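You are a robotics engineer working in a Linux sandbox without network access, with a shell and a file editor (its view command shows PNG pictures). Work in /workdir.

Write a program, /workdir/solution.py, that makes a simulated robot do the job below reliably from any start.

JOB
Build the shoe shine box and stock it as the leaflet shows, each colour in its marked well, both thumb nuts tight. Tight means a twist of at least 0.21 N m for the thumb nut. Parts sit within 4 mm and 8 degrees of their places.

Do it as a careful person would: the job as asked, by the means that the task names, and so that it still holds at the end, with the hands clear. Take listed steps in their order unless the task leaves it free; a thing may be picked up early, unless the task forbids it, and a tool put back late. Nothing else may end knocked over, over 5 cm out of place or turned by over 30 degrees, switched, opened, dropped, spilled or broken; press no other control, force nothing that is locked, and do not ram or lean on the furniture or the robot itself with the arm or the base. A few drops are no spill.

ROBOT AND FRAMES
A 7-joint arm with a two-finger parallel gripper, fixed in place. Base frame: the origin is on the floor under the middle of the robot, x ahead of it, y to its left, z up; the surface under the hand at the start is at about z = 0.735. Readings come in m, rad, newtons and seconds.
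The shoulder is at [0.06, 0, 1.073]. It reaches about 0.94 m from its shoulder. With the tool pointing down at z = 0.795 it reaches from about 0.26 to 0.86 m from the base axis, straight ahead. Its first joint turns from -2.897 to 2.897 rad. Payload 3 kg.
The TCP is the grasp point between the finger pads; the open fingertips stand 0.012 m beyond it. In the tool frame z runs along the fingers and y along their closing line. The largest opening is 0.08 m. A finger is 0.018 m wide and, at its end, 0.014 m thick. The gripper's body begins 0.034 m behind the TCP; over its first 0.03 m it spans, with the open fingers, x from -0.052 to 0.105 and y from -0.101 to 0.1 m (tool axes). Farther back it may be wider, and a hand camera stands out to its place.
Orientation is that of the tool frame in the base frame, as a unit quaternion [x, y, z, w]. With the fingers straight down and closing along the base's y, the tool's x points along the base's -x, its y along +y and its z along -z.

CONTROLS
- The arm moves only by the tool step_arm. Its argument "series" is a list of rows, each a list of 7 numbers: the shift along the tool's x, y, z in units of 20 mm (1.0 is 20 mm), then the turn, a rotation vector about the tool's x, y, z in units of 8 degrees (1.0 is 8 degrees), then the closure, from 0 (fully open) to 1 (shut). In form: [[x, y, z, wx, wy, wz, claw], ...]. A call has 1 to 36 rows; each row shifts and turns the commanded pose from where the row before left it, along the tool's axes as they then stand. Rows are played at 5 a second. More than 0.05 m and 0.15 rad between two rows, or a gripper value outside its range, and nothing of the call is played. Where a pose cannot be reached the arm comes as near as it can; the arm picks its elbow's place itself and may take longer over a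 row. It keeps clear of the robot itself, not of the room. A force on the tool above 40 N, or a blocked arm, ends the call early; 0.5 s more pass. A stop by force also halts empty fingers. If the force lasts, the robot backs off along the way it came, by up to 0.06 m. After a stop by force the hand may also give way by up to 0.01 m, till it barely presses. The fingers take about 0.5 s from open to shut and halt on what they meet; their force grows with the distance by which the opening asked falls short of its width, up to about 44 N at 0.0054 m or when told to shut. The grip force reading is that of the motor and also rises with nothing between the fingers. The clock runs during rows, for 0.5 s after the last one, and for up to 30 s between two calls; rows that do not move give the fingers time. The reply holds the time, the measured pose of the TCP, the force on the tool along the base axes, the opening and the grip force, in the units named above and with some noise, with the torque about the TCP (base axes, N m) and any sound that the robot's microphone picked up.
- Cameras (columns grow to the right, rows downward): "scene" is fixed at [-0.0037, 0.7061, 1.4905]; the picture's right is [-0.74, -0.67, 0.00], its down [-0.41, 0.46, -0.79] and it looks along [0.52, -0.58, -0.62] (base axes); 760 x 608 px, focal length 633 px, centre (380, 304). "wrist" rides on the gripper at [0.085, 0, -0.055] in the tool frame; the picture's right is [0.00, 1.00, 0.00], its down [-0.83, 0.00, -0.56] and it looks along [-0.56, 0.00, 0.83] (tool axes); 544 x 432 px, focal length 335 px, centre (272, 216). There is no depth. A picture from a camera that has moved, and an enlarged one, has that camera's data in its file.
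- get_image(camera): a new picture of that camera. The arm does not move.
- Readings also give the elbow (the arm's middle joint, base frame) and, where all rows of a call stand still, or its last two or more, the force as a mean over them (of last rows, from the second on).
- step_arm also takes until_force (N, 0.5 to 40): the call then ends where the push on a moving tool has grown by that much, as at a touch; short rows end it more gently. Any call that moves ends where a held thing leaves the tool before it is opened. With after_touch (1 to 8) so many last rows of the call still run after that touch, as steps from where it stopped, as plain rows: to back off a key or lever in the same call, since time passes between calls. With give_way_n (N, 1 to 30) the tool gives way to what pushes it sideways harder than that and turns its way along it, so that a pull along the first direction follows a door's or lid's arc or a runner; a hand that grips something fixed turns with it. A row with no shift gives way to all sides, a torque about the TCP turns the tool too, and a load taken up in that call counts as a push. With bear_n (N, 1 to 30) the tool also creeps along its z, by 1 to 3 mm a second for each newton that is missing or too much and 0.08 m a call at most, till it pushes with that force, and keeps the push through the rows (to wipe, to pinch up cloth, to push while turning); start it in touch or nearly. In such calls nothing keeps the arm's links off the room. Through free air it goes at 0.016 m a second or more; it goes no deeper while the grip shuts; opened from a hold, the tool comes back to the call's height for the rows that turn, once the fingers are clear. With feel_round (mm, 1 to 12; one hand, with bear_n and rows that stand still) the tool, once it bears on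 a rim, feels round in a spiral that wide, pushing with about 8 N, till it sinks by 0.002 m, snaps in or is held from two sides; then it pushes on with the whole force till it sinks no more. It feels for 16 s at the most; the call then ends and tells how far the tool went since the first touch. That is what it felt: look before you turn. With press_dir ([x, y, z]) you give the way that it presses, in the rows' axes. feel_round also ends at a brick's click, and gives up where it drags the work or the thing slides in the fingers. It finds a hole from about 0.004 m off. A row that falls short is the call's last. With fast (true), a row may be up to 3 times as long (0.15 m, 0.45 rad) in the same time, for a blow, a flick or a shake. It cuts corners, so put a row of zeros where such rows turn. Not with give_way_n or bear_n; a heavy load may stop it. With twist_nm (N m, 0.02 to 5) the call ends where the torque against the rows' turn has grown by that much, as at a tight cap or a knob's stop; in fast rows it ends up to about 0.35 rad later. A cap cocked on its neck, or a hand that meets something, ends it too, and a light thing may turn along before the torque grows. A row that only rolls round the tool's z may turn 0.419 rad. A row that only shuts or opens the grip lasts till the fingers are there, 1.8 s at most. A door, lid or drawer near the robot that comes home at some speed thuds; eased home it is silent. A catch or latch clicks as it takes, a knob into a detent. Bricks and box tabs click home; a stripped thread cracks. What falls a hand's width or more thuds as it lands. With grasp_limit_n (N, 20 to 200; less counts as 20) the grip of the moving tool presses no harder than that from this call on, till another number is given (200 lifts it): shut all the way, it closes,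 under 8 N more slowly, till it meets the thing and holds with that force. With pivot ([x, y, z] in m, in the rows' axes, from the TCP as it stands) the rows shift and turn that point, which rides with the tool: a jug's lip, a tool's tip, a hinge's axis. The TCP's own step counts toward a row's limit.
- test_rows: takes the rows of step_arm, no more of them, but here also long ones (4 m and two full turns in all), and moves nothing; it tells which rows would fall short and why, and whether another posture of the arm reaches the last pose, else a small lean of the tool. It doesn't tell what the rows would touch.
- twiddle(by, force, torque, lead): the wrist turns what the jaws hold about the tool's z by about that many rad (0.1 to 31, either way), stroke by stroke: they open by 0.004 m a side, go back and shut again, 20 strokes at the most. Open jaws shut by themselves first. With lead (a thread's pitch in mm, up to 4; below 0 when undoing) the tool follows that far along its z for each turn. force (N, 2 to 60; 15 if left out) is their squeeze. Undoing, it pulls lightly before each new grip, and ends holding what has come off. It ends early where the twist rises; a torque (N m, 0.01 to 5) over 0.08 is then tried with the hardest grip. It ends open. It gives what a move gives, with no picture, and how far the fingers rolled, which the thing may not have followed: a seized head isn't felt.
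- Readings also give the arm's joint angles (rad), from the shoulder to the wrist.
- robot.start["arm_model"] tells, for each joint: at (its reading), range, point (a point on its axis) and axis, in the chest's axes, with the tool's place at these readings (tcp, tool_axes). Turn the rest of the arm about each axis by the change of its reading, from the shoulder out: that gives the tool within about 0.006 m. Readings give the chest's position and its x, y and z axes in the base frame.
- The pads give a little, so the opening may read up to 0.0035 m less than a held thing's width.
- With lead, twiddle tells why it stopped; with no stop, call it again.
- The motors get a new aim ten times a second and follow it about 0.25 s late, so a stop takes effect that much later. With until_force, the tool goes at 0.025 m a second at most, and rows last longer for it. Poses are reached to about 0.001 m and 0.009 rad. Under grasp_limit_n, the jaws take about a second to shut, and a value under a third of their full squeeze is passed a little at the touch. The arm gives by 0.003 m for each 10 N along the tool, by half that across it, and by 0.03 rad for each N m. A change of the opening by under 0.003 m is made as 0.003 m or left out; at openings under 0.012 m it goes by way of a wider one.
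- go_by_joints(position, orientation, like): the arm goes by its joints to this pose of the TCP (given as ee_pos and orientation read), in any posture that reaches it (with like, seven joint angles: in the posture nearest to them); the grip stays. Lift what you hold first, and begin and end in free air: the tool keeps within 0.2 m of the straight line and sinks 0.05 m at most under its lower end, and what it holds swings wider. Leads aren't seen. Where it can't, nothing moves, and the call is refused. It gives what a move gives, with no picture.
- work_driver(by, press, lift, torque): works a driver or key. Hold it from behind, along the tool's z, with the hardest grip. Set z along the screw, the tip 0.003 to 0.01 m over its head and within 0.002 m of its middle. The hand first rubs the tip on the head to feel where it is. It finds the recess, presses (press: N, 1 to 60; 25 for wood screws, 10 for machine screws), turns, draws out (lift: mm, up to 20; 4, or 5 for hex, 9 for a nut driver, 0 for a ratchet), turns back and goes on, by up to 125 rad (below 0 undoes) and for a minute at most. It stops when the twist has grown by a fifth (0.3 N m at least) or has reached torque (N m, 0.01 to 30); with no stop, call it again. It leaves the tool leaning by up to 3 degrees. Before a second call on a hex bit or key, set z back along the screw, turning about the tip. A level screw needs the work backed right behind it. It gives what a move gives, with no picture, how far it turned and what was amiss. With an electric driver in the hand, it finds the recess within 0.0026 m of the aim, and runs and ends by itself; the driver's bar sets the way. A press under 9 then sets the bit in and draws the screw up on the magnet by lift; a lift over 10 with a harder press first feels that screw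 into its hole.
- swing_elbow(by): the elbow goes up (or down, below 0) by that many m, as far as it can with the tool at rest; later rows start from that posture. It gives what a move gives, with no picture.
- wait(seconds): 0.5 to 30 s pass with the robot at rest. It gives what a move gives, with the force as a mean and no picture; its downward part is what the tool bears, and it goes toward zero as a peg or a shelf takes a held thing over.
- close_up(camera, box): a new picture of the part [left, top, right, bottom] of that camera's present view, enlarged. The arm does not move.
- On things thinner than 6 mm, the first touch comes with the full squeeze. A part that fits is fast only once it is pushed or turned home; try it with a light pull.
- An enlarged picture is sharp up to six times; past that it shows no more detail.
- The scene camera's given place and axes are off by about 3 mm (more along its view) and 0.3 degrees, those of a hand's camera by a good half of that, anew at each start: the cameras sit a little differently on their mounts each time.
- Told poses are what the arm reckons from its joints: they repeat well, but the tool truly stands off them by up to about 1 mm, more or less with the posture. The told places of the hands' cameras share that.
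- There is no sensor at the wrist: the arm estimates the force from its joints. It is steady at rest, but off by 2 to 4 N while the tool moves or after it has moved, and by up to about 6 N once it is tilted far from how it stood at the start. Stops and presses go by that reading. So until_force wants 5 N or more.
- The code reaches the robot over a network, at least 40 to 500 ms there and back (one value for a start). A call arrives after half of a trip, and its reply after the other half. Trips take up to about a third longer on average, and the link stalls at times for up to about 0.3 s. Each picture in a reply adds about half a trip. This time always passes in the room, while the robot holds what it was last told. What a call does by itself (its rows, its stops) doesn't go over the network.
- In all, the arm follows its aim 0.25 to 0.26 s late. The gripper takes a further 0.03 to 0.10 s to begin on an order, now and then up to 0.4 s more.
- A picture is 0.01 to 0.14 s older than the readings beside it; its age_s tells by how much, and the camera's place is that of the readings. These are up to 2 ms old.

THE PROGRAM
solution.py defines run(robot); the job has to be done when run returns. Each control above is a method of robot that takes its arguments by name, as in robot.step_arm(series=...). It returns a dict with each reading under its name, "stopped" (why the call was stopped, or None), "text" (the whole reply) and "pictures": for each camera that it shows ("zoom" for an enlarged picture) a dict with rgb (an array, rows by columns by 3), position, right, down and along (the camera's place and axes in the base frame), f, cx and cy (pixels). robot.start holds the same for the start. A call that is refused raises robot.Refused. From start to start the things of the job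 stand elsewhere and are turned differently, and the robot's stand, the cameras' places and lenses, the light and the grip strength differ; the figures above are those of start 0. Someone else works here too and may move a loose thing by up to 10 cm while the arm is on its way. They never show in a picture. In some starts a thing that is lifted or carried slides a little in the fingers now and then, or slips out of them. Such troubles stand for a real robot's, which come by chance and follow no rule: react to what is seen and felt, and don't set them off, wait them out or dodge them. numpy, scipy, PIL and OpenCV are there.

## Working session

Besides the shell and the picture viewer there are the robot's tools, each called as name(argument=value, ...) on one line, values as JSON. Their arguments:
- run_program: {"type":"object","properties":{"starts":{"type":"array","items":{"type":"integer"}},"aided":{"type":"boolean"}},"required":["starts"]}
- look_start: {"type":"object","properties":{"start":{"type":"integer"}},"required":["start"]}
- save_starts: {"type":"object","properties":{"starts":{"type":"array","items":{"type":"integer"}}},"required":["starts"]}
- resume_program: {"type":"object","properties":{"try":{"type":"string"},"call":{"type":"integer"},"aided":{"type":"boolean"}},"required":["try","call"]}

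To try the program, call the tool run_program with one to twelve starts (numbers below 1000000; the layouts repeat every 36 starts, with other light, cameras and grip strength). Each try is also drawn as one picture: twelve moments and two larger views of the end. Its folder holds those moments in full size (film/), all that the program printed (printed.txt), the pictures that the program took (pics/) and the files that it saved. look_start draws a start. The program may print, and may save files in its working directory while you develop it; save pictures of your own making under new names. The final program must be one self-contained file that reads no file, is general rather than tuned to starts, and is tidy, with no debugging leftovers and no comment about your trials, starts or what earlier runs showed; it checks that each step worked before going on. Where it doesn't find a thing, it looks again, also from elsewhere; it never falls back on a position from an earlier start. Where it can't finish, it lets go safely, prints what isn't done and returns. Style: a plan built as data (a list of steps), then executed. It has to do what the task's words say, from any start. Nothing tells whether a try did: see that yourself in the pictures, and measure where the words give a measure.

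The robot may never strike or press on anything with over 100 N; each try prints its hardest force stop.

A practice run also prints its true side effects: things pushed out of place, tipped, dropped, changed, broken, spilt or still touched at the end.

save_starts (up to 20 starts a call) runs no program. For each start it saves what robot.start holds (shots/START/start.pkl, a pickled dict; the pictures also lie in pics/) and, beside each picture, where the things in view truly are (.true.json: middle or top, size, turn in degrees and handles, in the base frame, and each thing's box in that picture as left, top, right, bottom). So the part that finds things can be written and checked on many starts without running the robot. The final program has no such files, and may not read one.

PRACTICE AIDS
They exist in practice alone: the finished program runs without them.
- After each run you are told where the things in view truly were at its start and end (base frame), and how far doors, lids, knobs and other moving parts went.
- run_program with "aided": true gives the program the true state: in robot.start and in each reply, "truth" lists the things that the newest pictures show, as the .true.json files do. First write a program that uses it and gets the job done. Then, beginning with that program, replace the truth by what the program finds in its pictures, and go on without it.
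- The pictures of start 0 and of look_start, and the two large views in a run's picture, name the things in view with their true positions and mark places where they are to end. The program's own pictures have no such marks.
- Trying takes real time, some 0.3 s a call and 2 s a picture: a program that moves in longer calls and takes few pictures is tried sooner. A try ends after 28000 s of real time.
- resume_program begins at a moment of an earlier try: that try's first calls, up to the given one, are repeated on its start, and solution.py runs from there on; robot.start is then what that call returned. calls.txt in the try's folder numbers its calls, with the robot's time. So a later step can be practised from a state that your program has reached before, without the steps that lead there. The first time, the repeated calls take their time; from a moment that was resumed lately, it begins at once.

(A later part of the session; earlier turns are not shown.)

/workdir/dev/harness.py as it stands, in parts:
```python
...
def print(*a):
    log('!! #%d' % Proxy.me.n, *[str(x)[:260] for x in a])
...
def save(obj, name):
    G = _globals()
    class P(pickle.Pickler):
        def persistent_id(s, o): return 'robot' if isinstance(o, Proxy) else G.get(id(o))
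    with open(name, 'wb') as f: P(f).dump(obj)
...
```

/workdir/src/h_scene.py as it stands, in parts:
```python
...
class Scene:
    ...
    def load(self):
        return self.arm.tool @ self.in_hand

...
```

View /tmp/m266.png

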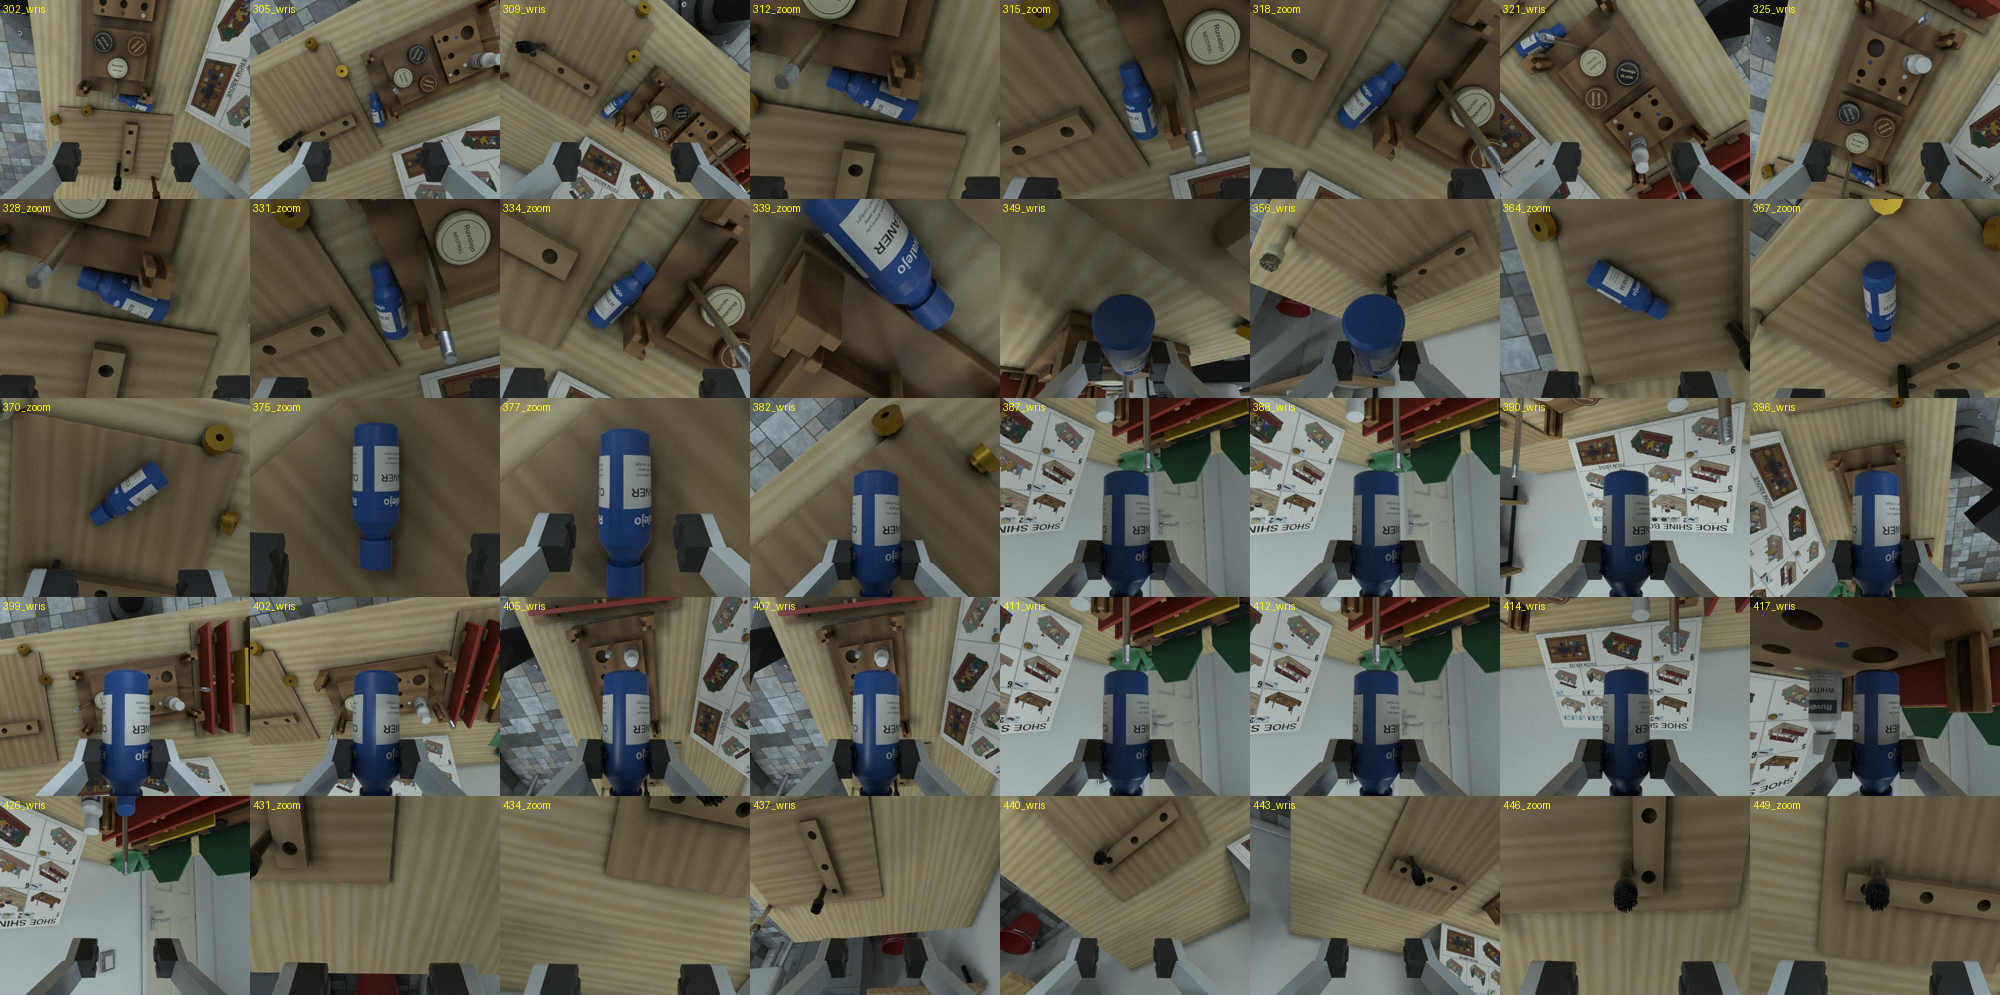

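```bash
cd /workdir; python3 - <<'E'
import glob,json
from PIL import Image, ImageDraw
n=lambda f:int(f.split('/')[-1].split('_')[0])
runs=['081_start%d'%s for s in (257,258,259)]+['082_start%d'%s for s in range(260,266)]
W,H=544,432
im=Image.new('RGB',(W*3,H*3))
for i,r in enumerate(runs):
    fs=sorted(glob.glob(f'runs/{r}/pics/*.png'), key=n)
    t=Image.open(fs[-1]).convert('RGB').resize((W,H)); ImageDraw.Draw(t).text((3,3),r+' '+fs[-1].split('/')[-1],fill='yellow'); im.paste(t,((i%3)*W,(i//3)*H))
    print(r, open(f'runs/{r}/printed.txt').read().strip().split('\n'))
im.save('/tmp/ends.png')
E
cat src/y_job.py; grep -n "REVIEW_SIGHTS" src/*.py | head -3
```

```text
081_start257 ['a bottle into its well: the blue bottle has left the fingers', 'a thumb nut onto its stud: the yellow thumb nut has left the fingers', 'The box is built and stocked, and both nuts are tight.']
081_start258 ['a thumb nut onto its stud: the yellow thumb nut is not where it was', 'The box is built and stocked, and both nuts are tight.']
081_start259 ['The box is built and stocked, and both nuts are tight.']
082_start260 ['a tin into its well: the brown tin is not where it was', 'The box is built and stocked, and both nuts are tight.']
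082_start261 ['The box is built and stocked, and both nuts are tight.']
082_start262 ['The box is built and stocked, and both nuts are tight.']
082_start263 ['a dauber into its well: the brown dauber is not where it was', 'The box is built and stocked, and both nuts are tight.']
082_start264 ['an end panel into its slots: the green end panel has left the fingers', 'a thumb nut onto its stud: the yellow thumb nut has left the fingers', 'a thumb nut onto its stud: the yellow thumb nut is not where it was', 'The box is built and stocked, and both nuts are tight.']
082_start265 ['The box is built and stocked, and both nuts are tight.']


# ---------------------------------------------------------------------------------------------- the job

@dataclass(eq=False)
class Step:
    """An action, the kind of part for it, its seat as a function of the scene, and the spot that shows which paint goes there."""
    name: str
    action: object
    kind: Kind = None
    seat: object = None
    mark: np.ndarray = None

    def goals(self, scene):
        return Goals(self.seat(scene) @ spin(around(self.kind.spins)), 0, self.kind.drops, self.kind.grips)


def at(x, y, z, degrees=0):
    return lambda scene: scene.base @ flat(x * MM, y * MM, degrees * DEG, z * MM)


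def dot(x, y, z, radius):
    return ring(radius, z, x, y, 8) * MM


STOCK = {TINS: ["black", "brown", "cream"], BOTTLES: ["blue", "white"], DAUBERS: ["black", "brown", "cream"], SIDES: ["red"] * 2,
         DIVIDERS: ["yellow"], ENDS: ["green"] * 2, RESTS: ["black"], NUTS: ["yellow"] * 2}

PLAN = [
    Step("finding the base and the parts", Worker.look_round),
    *[Step("a tin into its well", Worker.fit_in, TINS, at(x, y, 28), dot(x, y, 28, 7)) for x, y in TIN_WELLS],
    *[Step("a bottle into its well", Worker.fit_in, BOTTLES, at(x, y, 14), dot(x + 26, y, 30.3, 1.5)) for x, y in BOTTLE_WELLS],
    *[Step("a dauber into its well", Worker.fit_in, DAUBERS, at(x, y, 14), dot(x + 16, y, 30.3, 1.5)) for x, y in DAUBER_WELLS],
    Step("checking the stock", Worker.review),
    Step("the far side panel, cleats inward", Worker.fit_in, SIDES, at(0, 75.1, 14, 180)),
    Step("the near side panel, cleats inward", Worker.fit_in, SIDES, at(0, -75.1, 14)),
    Step("the divider between the cleats", Worker.fit_in, DIVIDERS, at(0, 0, 14, 90)),
    *[Step("an end panel into its slots", Worker.fit_in, ENDS, at(x, 0, 14, 90)) for x in (145.15, -145.15)],
    Step("checking the walls", Worker.review),
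    Step("the foot rest onto the studs", Worker.fit_in, RESTS, at(0, 0, 139)),
    *[step for x, y in STUDS for step in (Step("a thumb nut onto its stud", Worker.fit_in, NUTS, at(x, y, 151 + THREAD / MM)),
                                          Step("a thumb nut tight", Worker.tighten, NUTS, at(x, y, 151)))],
    Step("the first nut still tight", Worker.tighten, NUTS, at(*STUDS[0], 151)),
    Step("the hand clear", Worker.withdraw),
]
src/h_scene.py:9:REVIEW_SIGHTS = [(0, 0, 60, 15), (0, 0, -60, 15)]
src/i_work.py:361:                scene.refit_base(scene.tour(REVIEW_SIGHTS, 0.3))
src/i_work.py:402:        views = scene.tour(REVIEW_SIGHTS, 0.3)
```

View /tmp/ends.png

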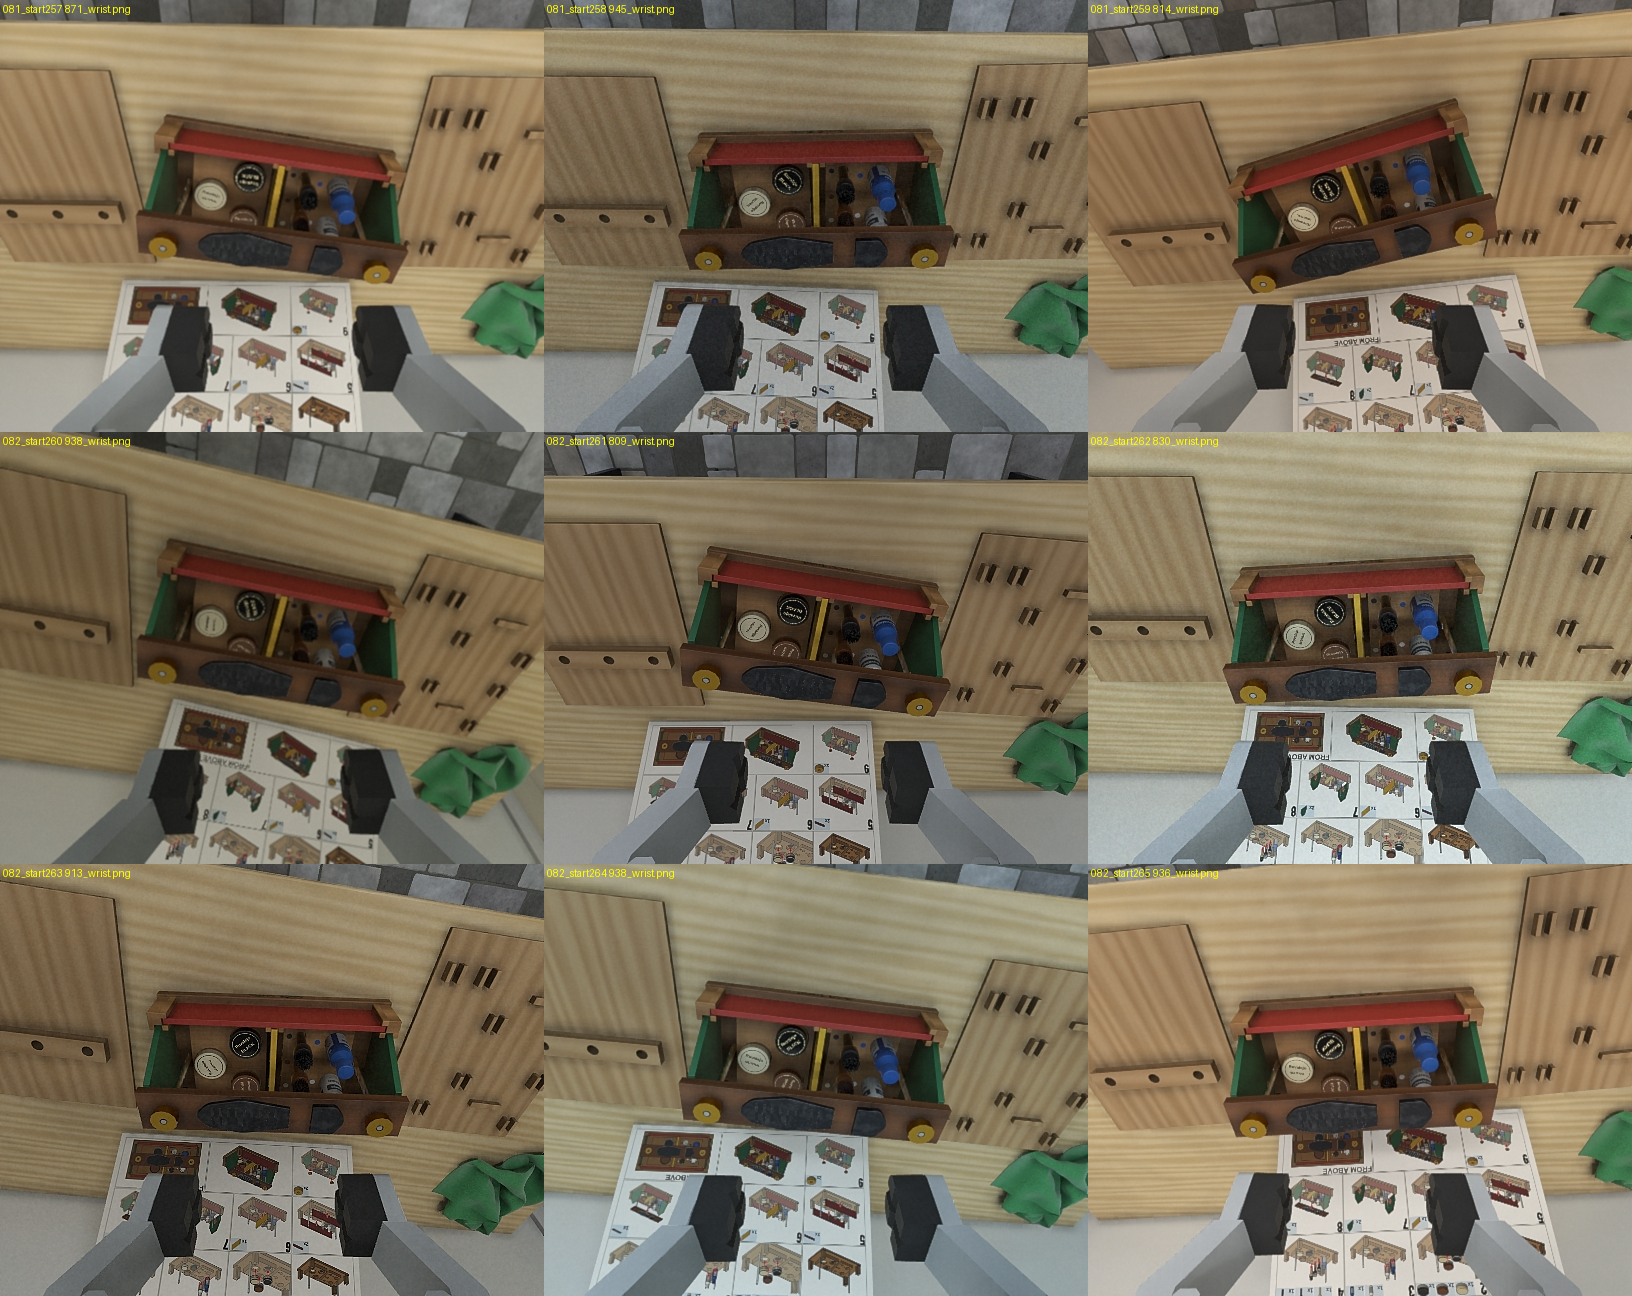

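```bash
cd /workdir; python3 - <<'E'
import glob,json
import numpy as np
from PIL import Image, ImageDraw
n=lambda f:int(f.split('/')[-1].split('_')[0])
runs=['081_start%d'%s for s in (257,258,259)]+['082_start%d'%s for s in range(260,266)]
W,H=544,432
im=Image.new('RGB',(W*3,H*3))
for i,r in enumerate(runs):
    fs=sorted(glob.glob(f'runs/{r}/pics/*wrist.png'), key=n)
    js=[json.load(open(f[:-3]+'json')) for f in fs]
    ok=[abs(j['along'][2]+0.966)<0.008 and abs(j['position'][2]-1.051)<0.012 for j in js]
    pairs=[k for k in range(len(fs)-1) if ok[k] and ok[k+1]]
    last=n(fs[-1])
    print(r,[n(fs[k]) for k in pairs],last)
    k=min(pairs,key=lambda k:abs(n(fs[k])-(last-290)))
    t=Image.open(fs[k]).convert('RGB').resize((W,H)); ImageDraw.Draw(t).text((3,3),r+' '+fs[k].split('/')[-1],fill='yellow'); im.paste(t,((i%3)*W,(i//3)*H))
im.save('/tmp/ends.png')
E
```

```text
081_start257 [242, 404, 604, 764] 871
081_start258 [454, 664, 802] 945
081_start259 [365, 565] 814
082_start260 [124, 452, 682] 938
082_start261 [368, 600] 809
082_start262 [373, 606] 830
082_start263 [277, 460, 679] 913
082_start264 [409, 613, 656, 737, 827] 938
082_start265 [438, 704] 936
```

View /tmp/ends.png

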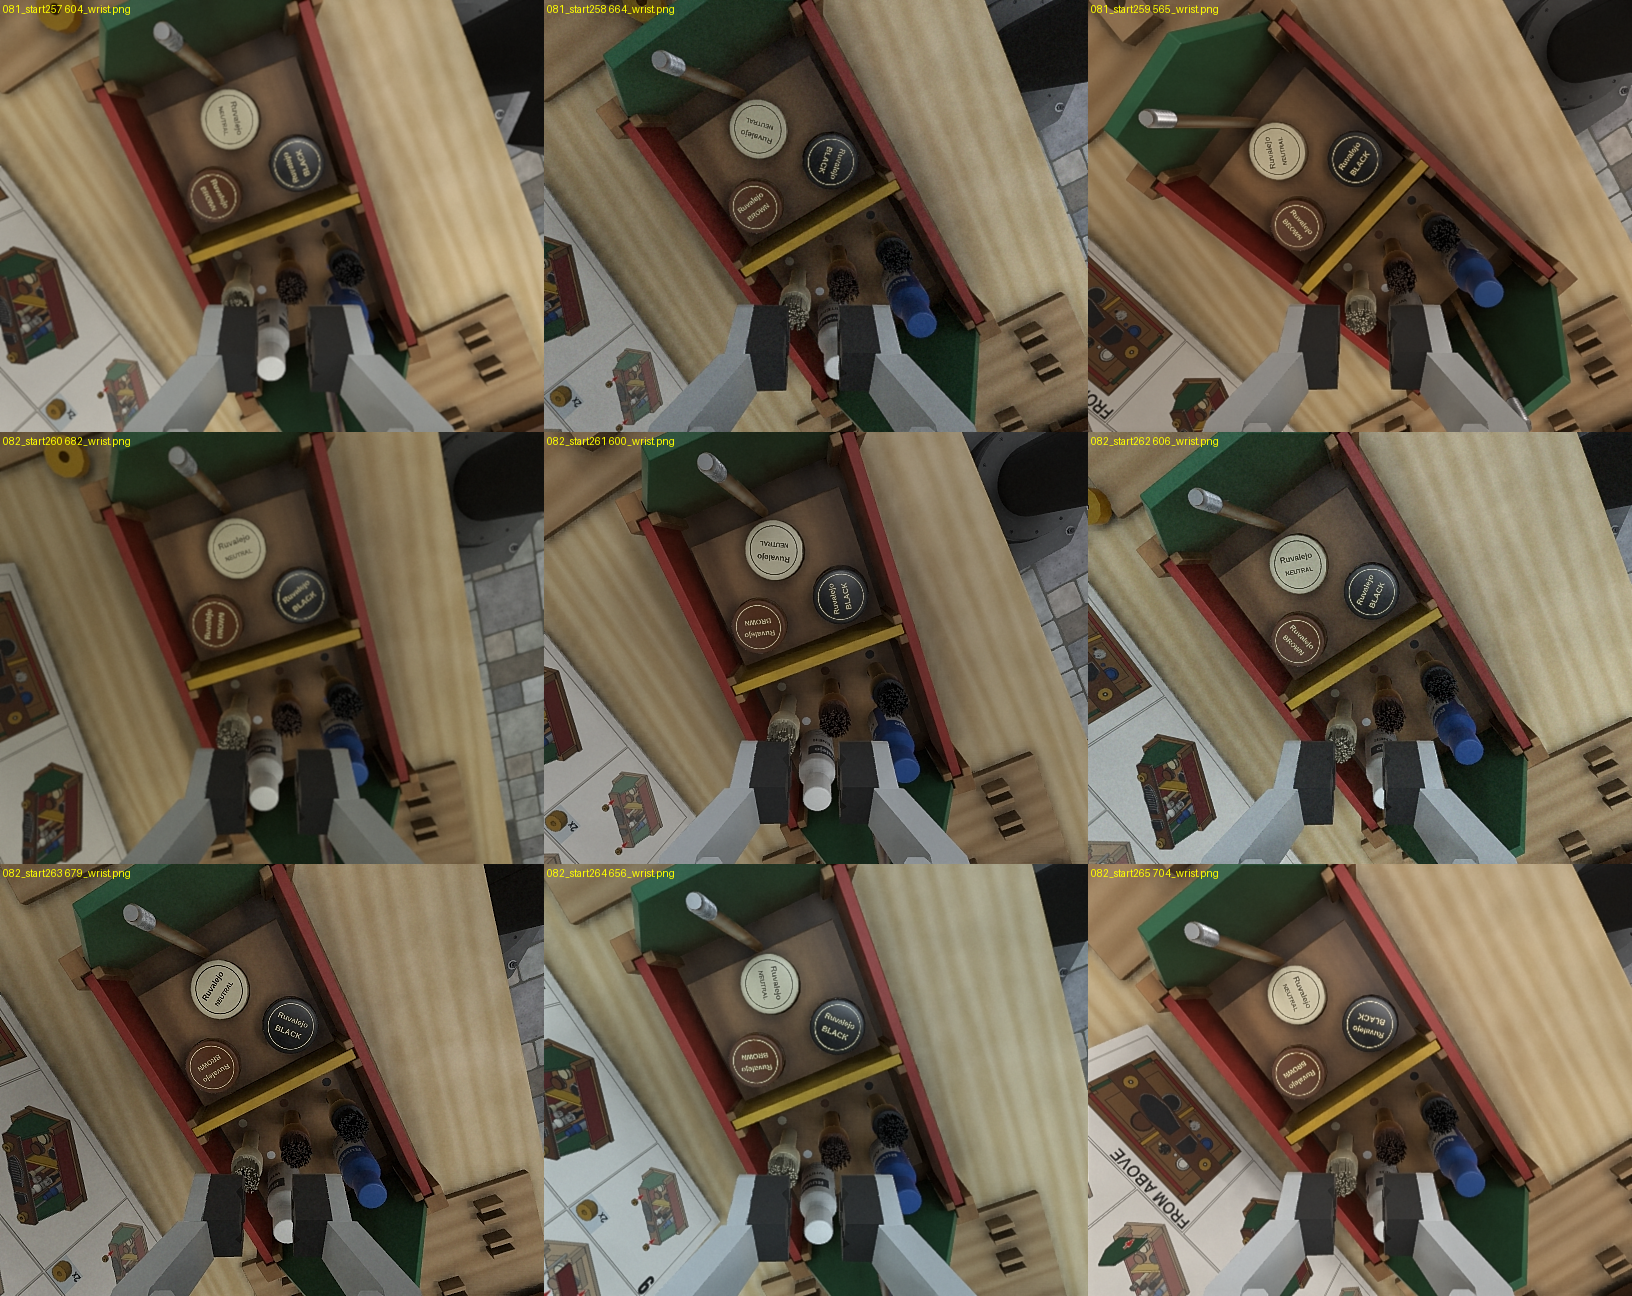

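```bash
cd /workdir; cp solution.py /tmp/final_keep.py; cat > solution.py <<'E'
def run(robot):
    print(robot.start["text"][:900])
    robot.get_image(camera="scene")
E
sed -n '/def take/,/def hover/p' src/i_work.py
```

```text
    def take(self, thing, move, views):
        """Grips the thing, checking on the way down that it is still there, and lifts it a little."""
        scene, arm, kind = self.scene, self.arm, thing.kind
        thing.pose = move.tool @ inverse(move.hold)
        arm.grip(move.gap)
        self.approach(move.tool, hand_points(move.gap))
        for height in (0.035, 0):
            views = [*views, scene.confirm(thing)]
            thing.pose = scene.refit(thing, views, 1.5, 0.3 if kind.round else 1).pose
            tool = pose((thing.pose @ move.hold)[:3, 3], (move.tool if kind.round else thing.pose @ move.hold)[:3, :3])
            if height:
                scene.check(arm.move(shifted(tool, height * way_up(tool)), rest=2))
            else:
                scene.check(arm.move(tool, stride=0.004, rest=1, until_force=9))
        arm.grip(0, rows=3)
        if not -5 * MM < arm.gap - move.grips.width < 2 * MM:
            scene.miss(thing)
            raise Trouble(f"the fingers closed to {arm.gap / MM:.0f} mm on the {thing}")
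        self.lift(thing, move.grips, inverse(move.hold))

    def lift(self, thing, grips, in_hand):
        scene, arm = self.scene, self.arm
        scene.held, scene.grips, scene.in_hand, scene.as_taken = thing, grips, in_hand, in_hand
        thing.guesses, thing.near, thing.step, self.jams = [thing.pose], None, None, 0
        scene.check(arm.move(shifted(arm.aim, 0.03 * Z), stride=0.005, until_force=20))
        arm.pause()

    def push(self, thing, push):
        """Slides or turns a thing that the fingers can't straddle squarely, or snatches it and lays it elsewhere."""
        scene, arm, track = self.scene, self.arm, push.track
        arm.grip(OPEN)
        self.approach(track[0], hand_points(OPEN))
        scene.confirm(thing)
        arm.grip(push.gap, rows=3)
        scene.check(arm.move(shifted(track[0], 0.035 * way_up(track[0])), rest=2))
        scene.check(arm.move(track[0], stride=0.004, rest=1, until_force=9))
        arm.follow([T for a, b in zip(track, track[1:]) for T in steps_between(a, b, 0.003)], until_force=10)
        if push.grips:
            for gap in [gap for gap in (0.06, 0.045, 0.025, 0) if gap < push.gap]:
                arm.grip(gap, rows=3)
            closed = arm.gap
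            if not push.grips.width - 5 * MM < closed < push.grips.span + 3 * MM:
                arm.grip(push.gap, rows=3)
                scene.lose(thing, thing.centre)
                raise Trouble(f"the fingers closed to {closed / MM:.0f} mm on the {thing}")
            self.lift(thing, push.grips, inverse(track[-1]) @ push.end)
            return self.set_down()
        shift = (arm.tool[:3, 3] - track[0, :3, 3]) * (1, 1, 0)
        scene.lose(thing, thing.centre + shift)
        scene.check(arm.move(shifted(arm.aim, -2 * MM * unit(shift)), rest=1))
        scene.check(arm.move(shifted(arm.aim, 0.03 * Z), stride=0.005))
        scene.rise()
        arm.grip(0.06)

    def make_room(self, thing, goals, waiting):
        """For a thing that can't be taken: tips it up, sets aside a loose thing or one of the stock that hinders, or pushes it."""
        scene, chain, resting = self.scene, self.arm.chain, self.scene.resting_goals(thing)
        tipping = plan_tipping(chain, thing.kind, thing.pose, resting, scene.solids(thing))
        if tipping:
            return self.push(thing, tipping)
        loose = [t for t in scene.loose(thing, *waiting) if thing not in scene.lying_on(*t.solid, t)]
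        stock = [t for t in scene.standing(thing, *waiting) if t.step and t.step.mark is not None]
        for others, stage in itertools.product((loose, loose + stock), (goals, resting)):
            move = plan_pick(chain, thing.kind, thing.pose, stage, scene.solids(thing, *others))
            way = move and (np.concatenate([column(move.tool), column(move.end)]), hand_points(move.gap))
            for other in in_the_way(others, *way) if way else ():
                other.keep_off = way
                return self.set_aside(other, (thing, *waiting))
        push = None if thing.step else plan_push(chain, thing.kind, thing.pose, resting, scene.solids(thing, *loose))
        if push is None:
            raise Trouble(f"there is no way to take the {thing}")
        way = np.concatenate([column(push.track[0]), push.track, column(push.track[-1])]), hand_points(push.gap)
        slide = steps_between(thing.pose, push.end, 0.01), part_points(thing.kind.shape)
        for other in in_the_way(loose, *way) + in_the_way(loose, *slide, -2 * MM):
            other.keep_off = way
            return self.set_aside(other, (thing, *waiting))
        return self.push(thing, push)

    def advance(self, thing, views, stages, waiting=()):
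        """Takes the thing for the first of the stages (goals) that is within one move, and returns that.

        If none is, or something lies on it, it does something towards that.
        """
        scene, first = self.scene, next(stages)
        on_top = [t for t in scene.lying_on(*thing.solid, thing) if t not in waiting]
        if on_top:
            return self.set_aside(on_top[0], (thing, *waiting))
        for goals in itertools.chain([first], stages):
            move = plan_pick(self.arm.chain, thing.kind, thing.pose, goals, scene.solids(thing))
            if move:
                self.take(thing, move, views)
                return goals
        return self.make_room(thing, first, waiting)

    def set_aside(self, thing, waiting=()):
        """Moves the thing to a free place, or else does something towards that."""
        views = self.scene.inspect(thing)
        goals = self.advance(thing, views, iter([self.scene.resting_goals(thing, away=0.06)]), waiting)
        if goals:
            self.set_down(goals)

    def fetch(self, thing, step):
        """Takes the thing for its seat, unless it has dropped into that. What lies on the base is cleared away first."""
        scene = self.scene
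        for _ in range(10):
            litter = [t for t in scene.loose(thing) if (np.abs(place(inverse(scene.base), t.centre)) < (0.16, 0.09, 1)).all()]
            litter += scene.lying_on(thing.kind.shape, step.seat(scene), thing)
            if litter:
                self.set_aside(litter[0])
                continue
            views, goals = scene.inspect(thing), step.goals(scene)
            if np.linalg.norm(thing.pose[:3, 3] - step.seat(scene)[:3, 3]) < 0.01 and self.sits(thing, step, views):
                return
            stage = self.advance(thing, views, scene.stages(thing, goals))
            if stage is goals:
                return
            if stage:
                self.set_down(stage)
        raise Trouble(f"there is no way to take the {thing}")

    # Putting

    def hover(self, goals):
```

resume_program(try="082_start266", call=333)

```text
start 266: the program ran to its end; ended at 656 s after 1 calls; force stops 0; side effects: shine dauber brown on the floor; picture: runs/083_start266/film.png
truly, at the start (base frame, m): shine box base middle [0.485, 0.307, 0.818], turned -46.0 degrees; green end panel middle [0.128, 0.555, 0.805], turned 41.0 degrees; red side panel middle [0.292, 0.489, 0.769], turned 41.0 degrees; green end panel middle [0.247, 0.66, 0.805], turned 41.0 degrees; red side panel middle [0.322, 0.455, 0.769], turned 41.0 degrees; yellow divider middle [0.266, 0.519, 0.769], turned 41.0 degrees; foot rest middle [0.226, 0.564, 0.762], turned 41.0 degrees; black polish tin middle [0.763, -0.078, 0.752], turned 113.0 degrees; black dauber middle [0.782, 0.037, 0.787], turned -73.0 degrees; brown polish tin middle [0.761, 0.197, 0.753], turned -69.0 degrees; brown dauber middle [0.899, 0.086, 0.787], turned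 -19.0 degrees; cream polish tin middle [0.643, -0.014, 0.753], turned -45.0 degrees; cream dauber middle [0.687, -0.142, 0.779], turned -8.0 degrees; blue bottle middle [0.62, 0.201, 0.762], turned -16.0 degrees; white bottle middle [0.783, 0.127, 0.789], turned 179.0 degrees; thumb nut middle [0.581, 0.098, 0.751], turned -2.0 degrees
truly, at the end (base frame, m): shine box base middle [0.463, 0.327, 0.818], turned -45.0 degrees; green end panel middle [0.128, 0.556, 0.805], turned 41.0 degrees; red side panel middle [0.292, 0.489, 0.769], turned 41.0 degrees; green end panel middle [0.246, 0.66, 0.805], turned 41.0 degrees; red side panel middle [0.322, 0.456, 0.769], turned 41.0 degrees; yellow divider middle [0.265, 0.519, 0.769], turned 41.0 degrees; foot rest middle [0.226, 0.564, 0.762], turned 41.0 degrees; black polish tin middle [0.465, 0.276, 0.773], turned 178.0 degrees; brown polish tin middle [0.515, 0.326, 0.773], turned -83.0 degrees; brown dauber middle [1.244, -0.235, 0.011], turned 47.0 degrees; cream polish tin middle [0.525, 0.266, 0.773], turned 45.0 degrees; cream dauber middle [0.687, -0.142, 0.779], turned -8.0 degrees; blue bottle middle [0.655, 0.0, 0.758], turned 93.0 degrees; white bottle middle [0.424, 0.413, 0.795], turned -162.0 degrees; thumb nut middle [0.579, 0.099, 0.748], turned 3.0 degrees; thumb nut middle [0.545, 0.007, 0.746], turned -156.0 degrees
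time_s: 655.5
ee_pos: [0.6636, 0.0, 0.7644]
orientation: [-0.022, 0.938, -0.007, -0.347]
ft_force: [-1.1, 0.9, 2.6]
moment: [-0.32, -0.28, 0.56]
finger_gap: 0.0445
grip_force: 0.0
joint angles: [0.017, 1.08, -0.014, 1.15, -0.012, 1.62, -0.037]
elbow: [0.378, 0.0041, 1.149]
joints allow a turn about the tool's z of: [2.269, -3.84]
chest position: [0.0, 0.0, 1.073]
chest axes: [[1.0, 0.0, 0.0], [0.0, 1.0, 0.0], [0.0, 0.0, 1.0]]
```

```bash
cd /workdir; sed -n '288,316p' runs/082_start266/calls.txt | tr '\n' ';'
```

```text
288 553.6 s wait;289 554.1 s close_up;290 556.6 s go_by_joints;291 558.1 s wait;292 558.6 s close_up;293 576.6 s step_arm;294 580.3 s go_by_joints;295 581.7 s wait;296 582.2 s close_up;297 584.0 s step_arm;298 586.7 s step_arm;299 589.7 s step_arm;300 591.5 s step_arm;301 593.2 s step_arm;302 595.0 s step_arm;303 596.5 s step_arm;304 598.8 s step_arm;305 600.2 s wait;306 600.9 s get_image;307 604.1 s step_arm;308 605.5 s go_by_joints;309 610.2 s go_by_joints;310 611.6 s go_by_joints;311 613.0 s wait;312 613.5 s get_image;313 616.7 s step_arm;314 620.9 s step_arm;315 622.8 s step_arm;316 625.0 s step_arm;
```

```bash
cd /workdir; sed -n '/^Push = /,$p' src/g_plan.py; grep -n "^def \|^[A-Z].* = " src/g_plan.py
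```

```text
Push = namedtuple("Push", "track gap end grips", defaults=[None])
PINCH = Grips(8 * MM, 8 * MM, None, None)


def can_place(chain, hold, goals, solids):
    return np.isfinite(placements(chain, PINCH.span, hold[None], goals.poses, solids, (0,))[0]).any()


def plan_snatch(chain, kind, T, solids):
    """The best way to take a lying stick with the fingers askew, so that it turns in them as they shut; or None."""
    if kind not in (BOTTLES, DAUBERS) or abs(T[2, 2]) > 0.4:
        return None
    (foot, _), (top, length), yaw = kind.shape.profile[0], kind.shape.profile[-1], heading(T[:3, 2])
    spots, skews = grid(np.linspace(0.26, 0.68, 7) * length, np.outer((30, 42, 50, 55, 59), (DEG, -DEG)).ravel())
    hubs = carry(T, np.outer(spots, Z))
    turns = [turns_about(hub, np.linspace(0, skew, 6)) for hub, skew in zip(hubs, skews)]
    touches = np.outer((foot, top), np.abs(np.tan(skews))) + 9 * MM / np.cos(skews)
    costs = skews ** 2 + np.maximum(touches + 4 * MM - [spots, length - spots], 0).sum(0) / (2 * MM)
    costs -= [0.6 * len(free_motions(kind, T, some, solids)) for some in turns]
    way, flip, lean, roll, side, sink = grid(range(len(spots)), (0, np.pi), np.array([0, 10, -10, 20]) * DEG, np.array([0, 6, -6]) * DEG,
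                                             np.array([0, 4, -4]) * MM, np.array([7, 4]) * MM)
    heights = np.maximum(-sink, TABLE + 2.5 * MM - hubs[way, 2]) + (12 * np.cos(lean) + 9 * np.abs(np.sin(lean))) * MM
    offsets, others = np.outer(side, level(yaw + np.pi / 2)), solids + [(kind.shape, T)]
    tools = pose(hubs[way] + offsets + np.outer(heights, Z), tool_axes(yaw + skews[way] + flip, lean)) @ spin(roll, X)
    costs = costs[way] + stances(chain, tools, OPEN, others, 0.19) + 60 * np.abs(side) + 4 * np.abs(roll) - 200 * sink
    best = best_placement(costs, tools, OPEN - 2 * SLACK, others)
    if best is None:
        return None
    return Push(tools[[best]], OPEN, shifted(turns[way[best]][-1] @ T, offsets[best]), Grips(2 * foot, 2 * kind.shape.high[0], None, None))


def plan_righting(chain, kind, T, goals, solids):
    """The best way to straddle the upper edge of a leaning long panel, so that the shutting fingers turn it up on its foot; or None."""
    T = kind.upright(T)
    if kind not in (SIDES, DIVIDERS) or not 0.3 < T[2, 2] < 0.95:
        return None
    sense, xs = np.sign(T[2, 1]), [x for x in np.outer((24, 40, 56, 80, 110), (MM, -MM)).ravel() if abs(x) < kind.shape.high[0]]
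    x, skew, bite, lean, flip, gap = grid(xs, np.array([12, 20, 28, 36]) * DEG, np.array([20, 14, 9]) * MM,
                                          np.array([0, 15, -15, 30, -30]) * DEG, (0, np.pi), (OPEN, 0.055))
    ends = T @ pose(-4 * MM * sense * Y) @ spin(-sense * skew, X) @ pose(4 * MM * sense * Y)
    holds = flat(x, 0, flip, 52 * MM * np.cos(skew) - bite) @ pose(R=tool_axes(0 * lean, lean)) @ pose(-12 * MM * Z)
    tools, others = ends @ holds, solids + [(kind.shape, T)]
    costs = 5 * skew - 200 * bite + 3 * np.abs(lean) + (x / 0.06) ** 2
    for width in np.unique(gap):
        costs[gap == width] += stances(chain, tools[gap == width], width, others, 0.19)
    for best in np.argsort(costs)[:min(np.isfinite(costs).sum(), 30)]:
        if column_clear(tools[best], gap[best], solids) and can_place(chain, holds[best], goals, solids):
            return Push(tools[[best]], gap[best], ends[best], PINCH)
    return None


def scoop_track(T, frame, roll, last_roll, bite, twist):
    """The tool poses that tip a lying end panel up by the rim's frame, and the panel's pose once the fingers have shut.

    The lower finger starts by bite under the rim and goes deeper as the hand rolls, though the panel slides before it somewhat;
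    its shutting lifts the rim the last of the way.
    """
    length, slope = carry(inverse(frame), END.corners)[:, 2].max(), np.arcsin(-(T @ frame)[2, 2])
    share, hinge = np.linspace(0, 1, 7), T @ frame @ pose(length * Z - 4 * MM * Y)
    shutting = np.arcsin(36 * MM / length)
    rising = max(np.pi / 2 - last_roll - shutting - slope, 0)
    parts = hinge @ spin(np.append(share * rising, rising + shutting), X) @ inverse(hinge) @ T
    pads = parts[:-1] @ frame @ pose(-4 * MM * Y) @ spin(np.interp(share, (0, 1), (np.pi / 2 - roll - slope, shutting)), X)
    offsets = np.outer(np.interp(share, (0, 1), (bite, 28 * MM)) - 12 * MM, Z) + np.outer(OPEN / 2 - 2 * MM * (share == 0), Y)
    return pads @ pose(offsets) @ twist, shifted(parts[-1], 0.015 * pads[-1, :3, 2])


def plan_scoop(chain, kind, T, goals, solids):
    """The best way to get one finger under a raised edge of an end panel and tip the panel up between the fingers; or None."""
    if kind is not ENDS or abs(T[2, 1]) < 0.5:
        return None
    frames = END_RIM @ spin(np.pi * ((T @ END_RIM)[:, 2, 1] < 0))
    balance = np.abs(place(inverse(frames), 55 * MM * Z)[:, 0]) / 0.02 + 1.5 * (1 + frames[:, 2, 2])
    spot, roll, last_roll, bite, lean, flip = grid(range(len(frames)), np.array([48, 42, 35]) * DEG, np.array([60, 52]) * DEG,
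                                                   np.array([24, 19, 14]) * MM, np.array([0, 18, -18]) * DEG, (0, np.pi))
    ways = zip(frames[spot], roll, last_roll, bite, spin(lean, Y) @ spin(flip))
    tracks, ends = map(np.array, zip(*(scoop_track(T, *way) for way in ways)))
    costs = balance[spot] - 10 * roll - 4 * last_roll - 350 * bite + 3 * np.abs(lean)
    costs += stances(chain, tracks[:, 0], OPEN, solids + [(END, T)], 0.19, 65 * DEG)
    live = np.isfinite(costs)
    costs[live] += stances(chain, tracks[live, 2::2], OPEN, solids, 0.12, 65 * DEG).mean(1)
    for best in np.argsort(costs)[:min(np.isfinite(costs).sum(), 30)]:
        if column_clear(tracks[best, 0], OPEN, solids) and can_place(chain, inverse(ends[best]) @ tracks[best, -1], goals, solids):
            return Push(tracks[best], OPEN, ends[best], PINCH)
    return None


def plan_tipping(*situation):
    return plan_scoop(*situation) or plan_righting(*situation)


def pushes(chain, kind, T, solids):
    """Every push from T, of every length. Where the shut fingers don't get far, an open one is tried, and then its corner."""
    for shove in shoves(kind, T):
        track, gap = [], 0
        for style in ((0, (0.1, 0.5), (0,)), (OPEN, (0.1, 0.5), (0,)), (OPEN, (0.7, 0.85), (15, 30))):
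            if len(track) < 6:
                track, gap = max((track, gap), (stroke(chain, kind, T, shove, solids, *style), style[0]), key=lambda pair: len(pair[0]))
        yield from (Push(track[:n + 1], gap, shove[0][n - 1] @ T) for n in range(1, len(track)))


def plan_push(chain, kind, T, goals, solids):
    """A snatch, or the first of up to three pushes after which a part at T can be taken, or else has more room; or None."""
    room_at = grip_room(kind, T, goals, solids)
    front, fallback = [[]], (room_at(T[None])[0] + 2 * MM, None)
    for _ in range(3):
        for done in front[:5]:
            there = done[-1].end if done else T
            last = plan_snatch(chain, kind, there, solids) or plan_tipping(chain, kind, there, goals, solids)
            if last:
                return [*done, last][0]
        series = [[*done, push] for done in front for push in pushes(chain, kind, done[-1].end if done else T, solids)]
        if not series:
            break
        ends = np.array([some[-1].end for some in series])
        rooms = room_at(ends)
        merits = rooms - 0.25 * MM * np.array([sum(len(push.track) for push in some) for some in series])
        marks = carry(ends, np.array([kind.shape.low, kind.shape.high]))
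        for best in leaders(marks, np.where(rooms > MM, merits, -np.inf), 0.015, 8):
            if plan_pick(chain, kind, ends[best], goals, solids):
                return series[best][0]
        fallback = max(fallback, (merits.max(), series[merits.argmax()][0]), key=lambda pair: pair[0])
        front = [series[i] for i in leaders(marks, merits, 0.02, 12)]
    return fallback[1]


def detours(chain, start, goal):
    """Series of postures from start to goal: straight, then raised and drawn in, then with the tool lifted along the way."""
    yield [start, goal]
    for shoulder, elbow in ((0.12, 0), (0.3, 0.15), (0.3, 0), (0.5, 0.4), (0.55, 0.1), (0.8, 0.7)):
        offset = np.array([0, -shoulder, 0, elbow, 0, 0, 0])
        yield [start, start + offset, goal + offset, goal]
    way = np.linspace(start, goal, 6)
    tools = chain.forward(way)[0]
    for lift in (0.05, 0.15):
        lifts = np.maximum(tools[[0, -1], 2, 3].max() + lift - tools[:, 2, 3], 0)
        yield [start, *chain.solve(shifted(tools, np.outer(lifts, Z)), way)[0][1:-1], goal]


def route(chain, start, goal, spheres, solids, floor):
    """Postures that lead from start to goal, by the first detour that passes everything."""
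    best = None
    for stops in detours(chain, start, goal):
        stops = np.clip(stops, chain.low + 0.02, chain.high - 0.02)
        path = np.concatenate([np.linspace(a, b, 3 + int(np.abs(b - a).max() / 0.06)) for a, b in zip(stops, stops[1:])])
        room = np.minimum(clearance(chain.forward(path)[0], spheres, solids, floor, 0.03), arm_clearance(chain, path, solids))
        margin = room.min() - min(0.025, 0.8 * room[0], 0.8 * room[-1], room[0] - MM, room[-1] - MM)
        if best is None or margin > best[0]:
            best = margin, stops
        if margin >= 0:
            break
    if best[0] < -0.015:
        raise Trouble("there is no clear way for the arm")
    return [q for a, b in zip(best[1], best[1][1:]) for q in legs(chain, a, b)]


def legs(chain, a, b):
    """Splits a move of the joints till each leg keeps the tool near a straight line."""
    points = chain.forward(np.linspace(a, b, 9))[0][:, :3, 3]
    off = points - np.linspace(points[0], points[-1], 9)
    if np.linalg.norm(off, axis=1).max() < 0.1 and points[:, 2].min() > points[[0, -1], 2].min() - 0.03:
        return [b]
    return legs(chain, a, (a + b) / 2) + legs(chain, (a + b) / 2, b)
5:HIGH = TABLE + 0.19
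6:SLACK = 3.5 * MM
9:def hand_points(gap):
17:def part_points(shape):
21:def clearance(poses, spheres, solids, floor=TABLE, within=0.012):
44:def in_the_way(things, poses, spheres, margin=2 * MM):
48:def arm_balls(chain, q):
57:def arm_clearance(chain, q, solids):
62:def way_up(tools):
68:def rise(tools, spheres, least):
74:def stances(chain, tools, gap, solids, lift, roll=40 * DEG):
93:def pickings(chain, tools, gap, solids):
100:def column(tool):
105:def column_clear(tool, gap, solids):
109:def placements(chain, span, hold, goals, solids, drops):
121:def best_placement(costs, tools, span, solids):
129:Goals = namedtuple("Goals", "poses costs drops grips")
130:Move = namedtuple("Move", "cost tool end gap hold grips")
133:def usable_grips(kind, goals, low=-1, high=20):
142:def best_move(chain, kind, T, grips, goals, solids, bound):
164:def plan_pick(chain, kind, T, goals, solids):
175:def free_motions(kind, T, motions, solids):
181:def turns_about(hub, angles):
185:def shoves(kind, T):
196:def stroke(chain, kind, T, shove, solids, gap, heights, rolls):
232:def grip_room(kind, T, goals, solids):
248:Push = namedtuple("Push", "track gap end grips", defaults=[None])
249:PINCH = Grips(8 * MM, 8 * MM, None, None)
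252:def can_place(chain, hold, goals, solids):
256:def plan_snatch(chain, kind, T, solids):
279:def plan_righting(chain, kind, T, goals, solids):
299:def scoop_track(T, frame, roll, last_roll, bite, twist):
315:def plan_scoop(chain, kind, T, goals, solids):
335:def plan_tipping(*situation):
339:def pushes(chain, kind, T, solids):
349:def plan_push(chain, kind, T, goals, solids):
374:def detours(chain, start, goal):
387:def route(chain, start, goal, spheres, solids, floor):
404:def legs(chain, a, b):
```

resume_program(try="082_start266", call=300)

```text
start 266: the program ran to its end; ended at 592 s after 1 calls; force stops 0; side effects: shine base is still touched; shine bottle blue is still touched; picture: runs/084_start266/film.png
truly, at the start (base frame, m): shine box base middle [0.485, 0.307, 0.818], turned -46.0 degrees; green end panel middle [0.128, 0.555, 0.805], turned 41.0 degrees; red side panel middle [0.292, 0.489, 0.769], turned 41.0 degrees; green end panel middle [0.247, 0.66, 0.805], turned 41.0 degrees; red side panel middle [0.322, 0.455, 0.769], turned 41.0 degrees; yellow divider middle [0.266, 0.519, 0.769], turned 41.0 degrees; foot rest middle [0.226, 0.564, 0.762], turned 41.0 degrees; black polish tin middle [0.763, -0.078, 0.752], turned 113.0 degrees; black dauber middle [0.782, 0.037, 0.787], turned -73.0 degrees; brown polish tin middle [0.761, 0.197, 0.753], turned -69.0 degrees; brown dauber middle [0.899, 0.086, 0.787], turned -19.0 degrees; cream polish tin middle [0.643, -0.014, 0.753], turned -45.0 degrees; cream dauber middle [0.687, -0.142, 0.779], turned -8.0 degrees; blue bottle middle [0.62, 0.201, 0.762], turned -16.0 degrees; white bottle middle [0.783, 0.127, 0.789], turned 179.0 degrees; thumb nut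 middle [0.581, 0.098, 0.751], turned -2.0 degrees
truly, at the end (base frame, m): shine box base middle [0.484, 0.306, 0.818], turned -47.0 degrees; green end panel middle [0.128, 0.555, 0.805], turned 41.0 degrees; red side panel middle [0.292, 0.489, 0.769], turned 41.0 degrees; green end panel middle [0.247, 0.66, 0.805], turned 41.0 degrees; red side panel middle [0.322, 0.455, 0.769], turned 41.0 degrees; yellow divider middle [0.266, 0.519, 0.769], turned 41.0 degrees; foot rest middle [0.226, 0.564, 0.762], turned 41.0 degrees; black dauber middle [0.782, 0.037, 0.787], turned -73.0 degrees; brown dauber middle [0.9, 0.086, 0.787], turned -19.0 degrees; cream polish tin middle [0.545, 0.242, 0.773], turned 43.0 degrees; cream dauber middle [0.687, -0.142, 0.779], turned -8.0 degrees; blue bottle middle [0.646, 0.215, 0.75], turned -55.0 degrees; white bottle middle [0.449, 0.394, 0.795], turned -166.0 degrees; thumb nut middle [0.581, 0.098, 0.751], turned -2.0 degrees; thumb nut middle [0.545, 0.007, 0.746], turned -155.0 degrees; polish board middle [0.725, 0.067, 0.747], turned -45.0 degrees
time_s: 591.5
ee_pos: [0.6595, 0.2224, 0.7609]
orientation: [0.981, -0.088, -0.172, -0.015]
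ft_force: [1.3, 0.8, 2.6]
mean force: [0.84, 0.48, 2.28]
moment: [-0.18, -0.13, 0.29]
finger_gap: 0.0602
grip_force: 1.0
joint angles: [0.295, 0.883, 0.024, 1.513, 0.164, 1.059, -2.752]
elbow: [0.3429, 0.0881, 1.2099]
joints allow a turn about the tool's z of: [5.236, -1.396]
chest position: [0.0, 0.0, 1.073]
chest axes: [[1.0, 0.0, 0.0], [0.0, 1.0, 0.0], [0.0, 0.0, 1.0]]
```

resume_program(try="082_start266", call=303)

```text
start 266: the program ran to its end; ended at 597 s after 1 calls; force stops 0; side effects: shine dauber brown on the floor; shine bottle blue is still touched; picture: runs/085_start266/film.png
truly, at the start (base frame, m): shine box base middle [0.485, 0.307, 0.818], turned -46.0 degrees; green end panel middle [0.128, 0.555, 0.805], turned 41.0 degrees; red side panel middle [0.292, 0.489, 0.769], turned 41.0 degrees; green end panel middle [0.247, 0.66, 0.805], turned 41.0 degrees; red side panel middle [0.322, 0.455, 0.769], turned 41.0 degrees; yellow divider middle [0.266, 0.519, 0.769], turned 41.0 degrees; foot rest middle [0.226, 0.564, 0.762], turned 41.0 degrees; black polish tin middle [0.763, -0.078, 0.752], turned 113.0 degrees; black dauber middle [0.782, 0.037, 0.787], turned -73.0 degrees; brown polish tin middle [0.761, 0.197, 0.753], turned -69.0 degrees; brown dauber middle [0.899, 0.086, 0.787], turned -19.0 degrees; cream polish tin middle [0.643, -0.014, 0.753], turned -45.0 degrees; cream dauber middle [0.687, -0.142, 0.779], turned -8.0 degrees; blue bottle middle [0.62, 0.201, 0.762], turned -16.0 degrees; white bottle middle [0.783, 0.127, 0.789], turned 179.0 degrees; thumb nut middle [0.581, 0.098, 0.751], turned -2.0 degrees
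truly, at the end (base frame, m): shine box base middle [0.463, 0.327, 0.818], turned -45.0 degrees; green end panel middle [0.128, 0.556, 0.805], turned 41.0 degrees; red side panel middle [0.292, 0.489, 0.769], turned 41.0 degrees; green end panel middle [0.246, 0.66, 0.805], turned 41.0 degrees; red side panel middle [0.322, 0.456, 0.769], turned 41.0 degrees; yellow divider middle [0.265, 0.519, 0.769], turned 41.0 degrees; foot rest middle [0.226, 0.564, 0.762], turned 41.0 degrees; black dauber middle [0.785, 0.028, 0.787], turned -74.0 degrees; brown dauber middle [1.244, -0.235, 0.011], turned 47.0 degrees; cream polish tin middle [0.525, 0.266, 0.773], turned 45.0 degrees; cream dauber middle [0.687, -0.142, 0.779], turned -8.0 degrees; blue bottle middle [0.647, 0.223, 0.75], turned -97.0 degrees; white bottle middle [0.424, 0.413, 0.795], turned -162.0 degrees; thumb nut middle [0.579, 0.099, 0.748], turned 3.0 degrees; thumb nut middle [0.545, 0.007, 0.746], turned -156.0 degrees; polish board middle [0.729, 0.06, 0.747], turned -46.0 degrees
time_s: 596.5
ee_pos: [0.6594, 0.2219, 0.7627]
orientation: [0.981, -0.088, -0.172, -0.016]
ft_force: [0.5, -0.5, 4.3]
mean force: [0.44, -0.52, 4.17]
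moment: [-0.15, -0.01, 0.19]
finger_gap: 0.0287
grip_force: 42.7
joint angles: [0.293, 0.88, 0.026, 1.515, 0.162, 1.061, -2.752]
elbow: [0.3429, 0.0881, 1.2109]
joints allow a turn about the tool's z of: [5.236, -1.396]
chest position: [-0.0001, 0.0, 1.073]
chest axes: [[1.0, 0.0, 0.0001], [0.0, 1.0, 0.0], [-0.0001, 0.0, 1.0]]
heard: thud
```

```bash
cd /workdir; cp /tmp/final_keep.py solution.py; cmp solution.py runs/082_start266/solution.py && cmp solution.py runs/081_start257/solution.py && echo "identical to the tried program"; python3 -m py_compile solution.py && echo compiles; awk 'length>140' solution.py | wc -l; grep -n "open(\|truth\|pickle\|\.save\|imwrite" solution.py
```

```text
identical to the tried program
compiles
0
```

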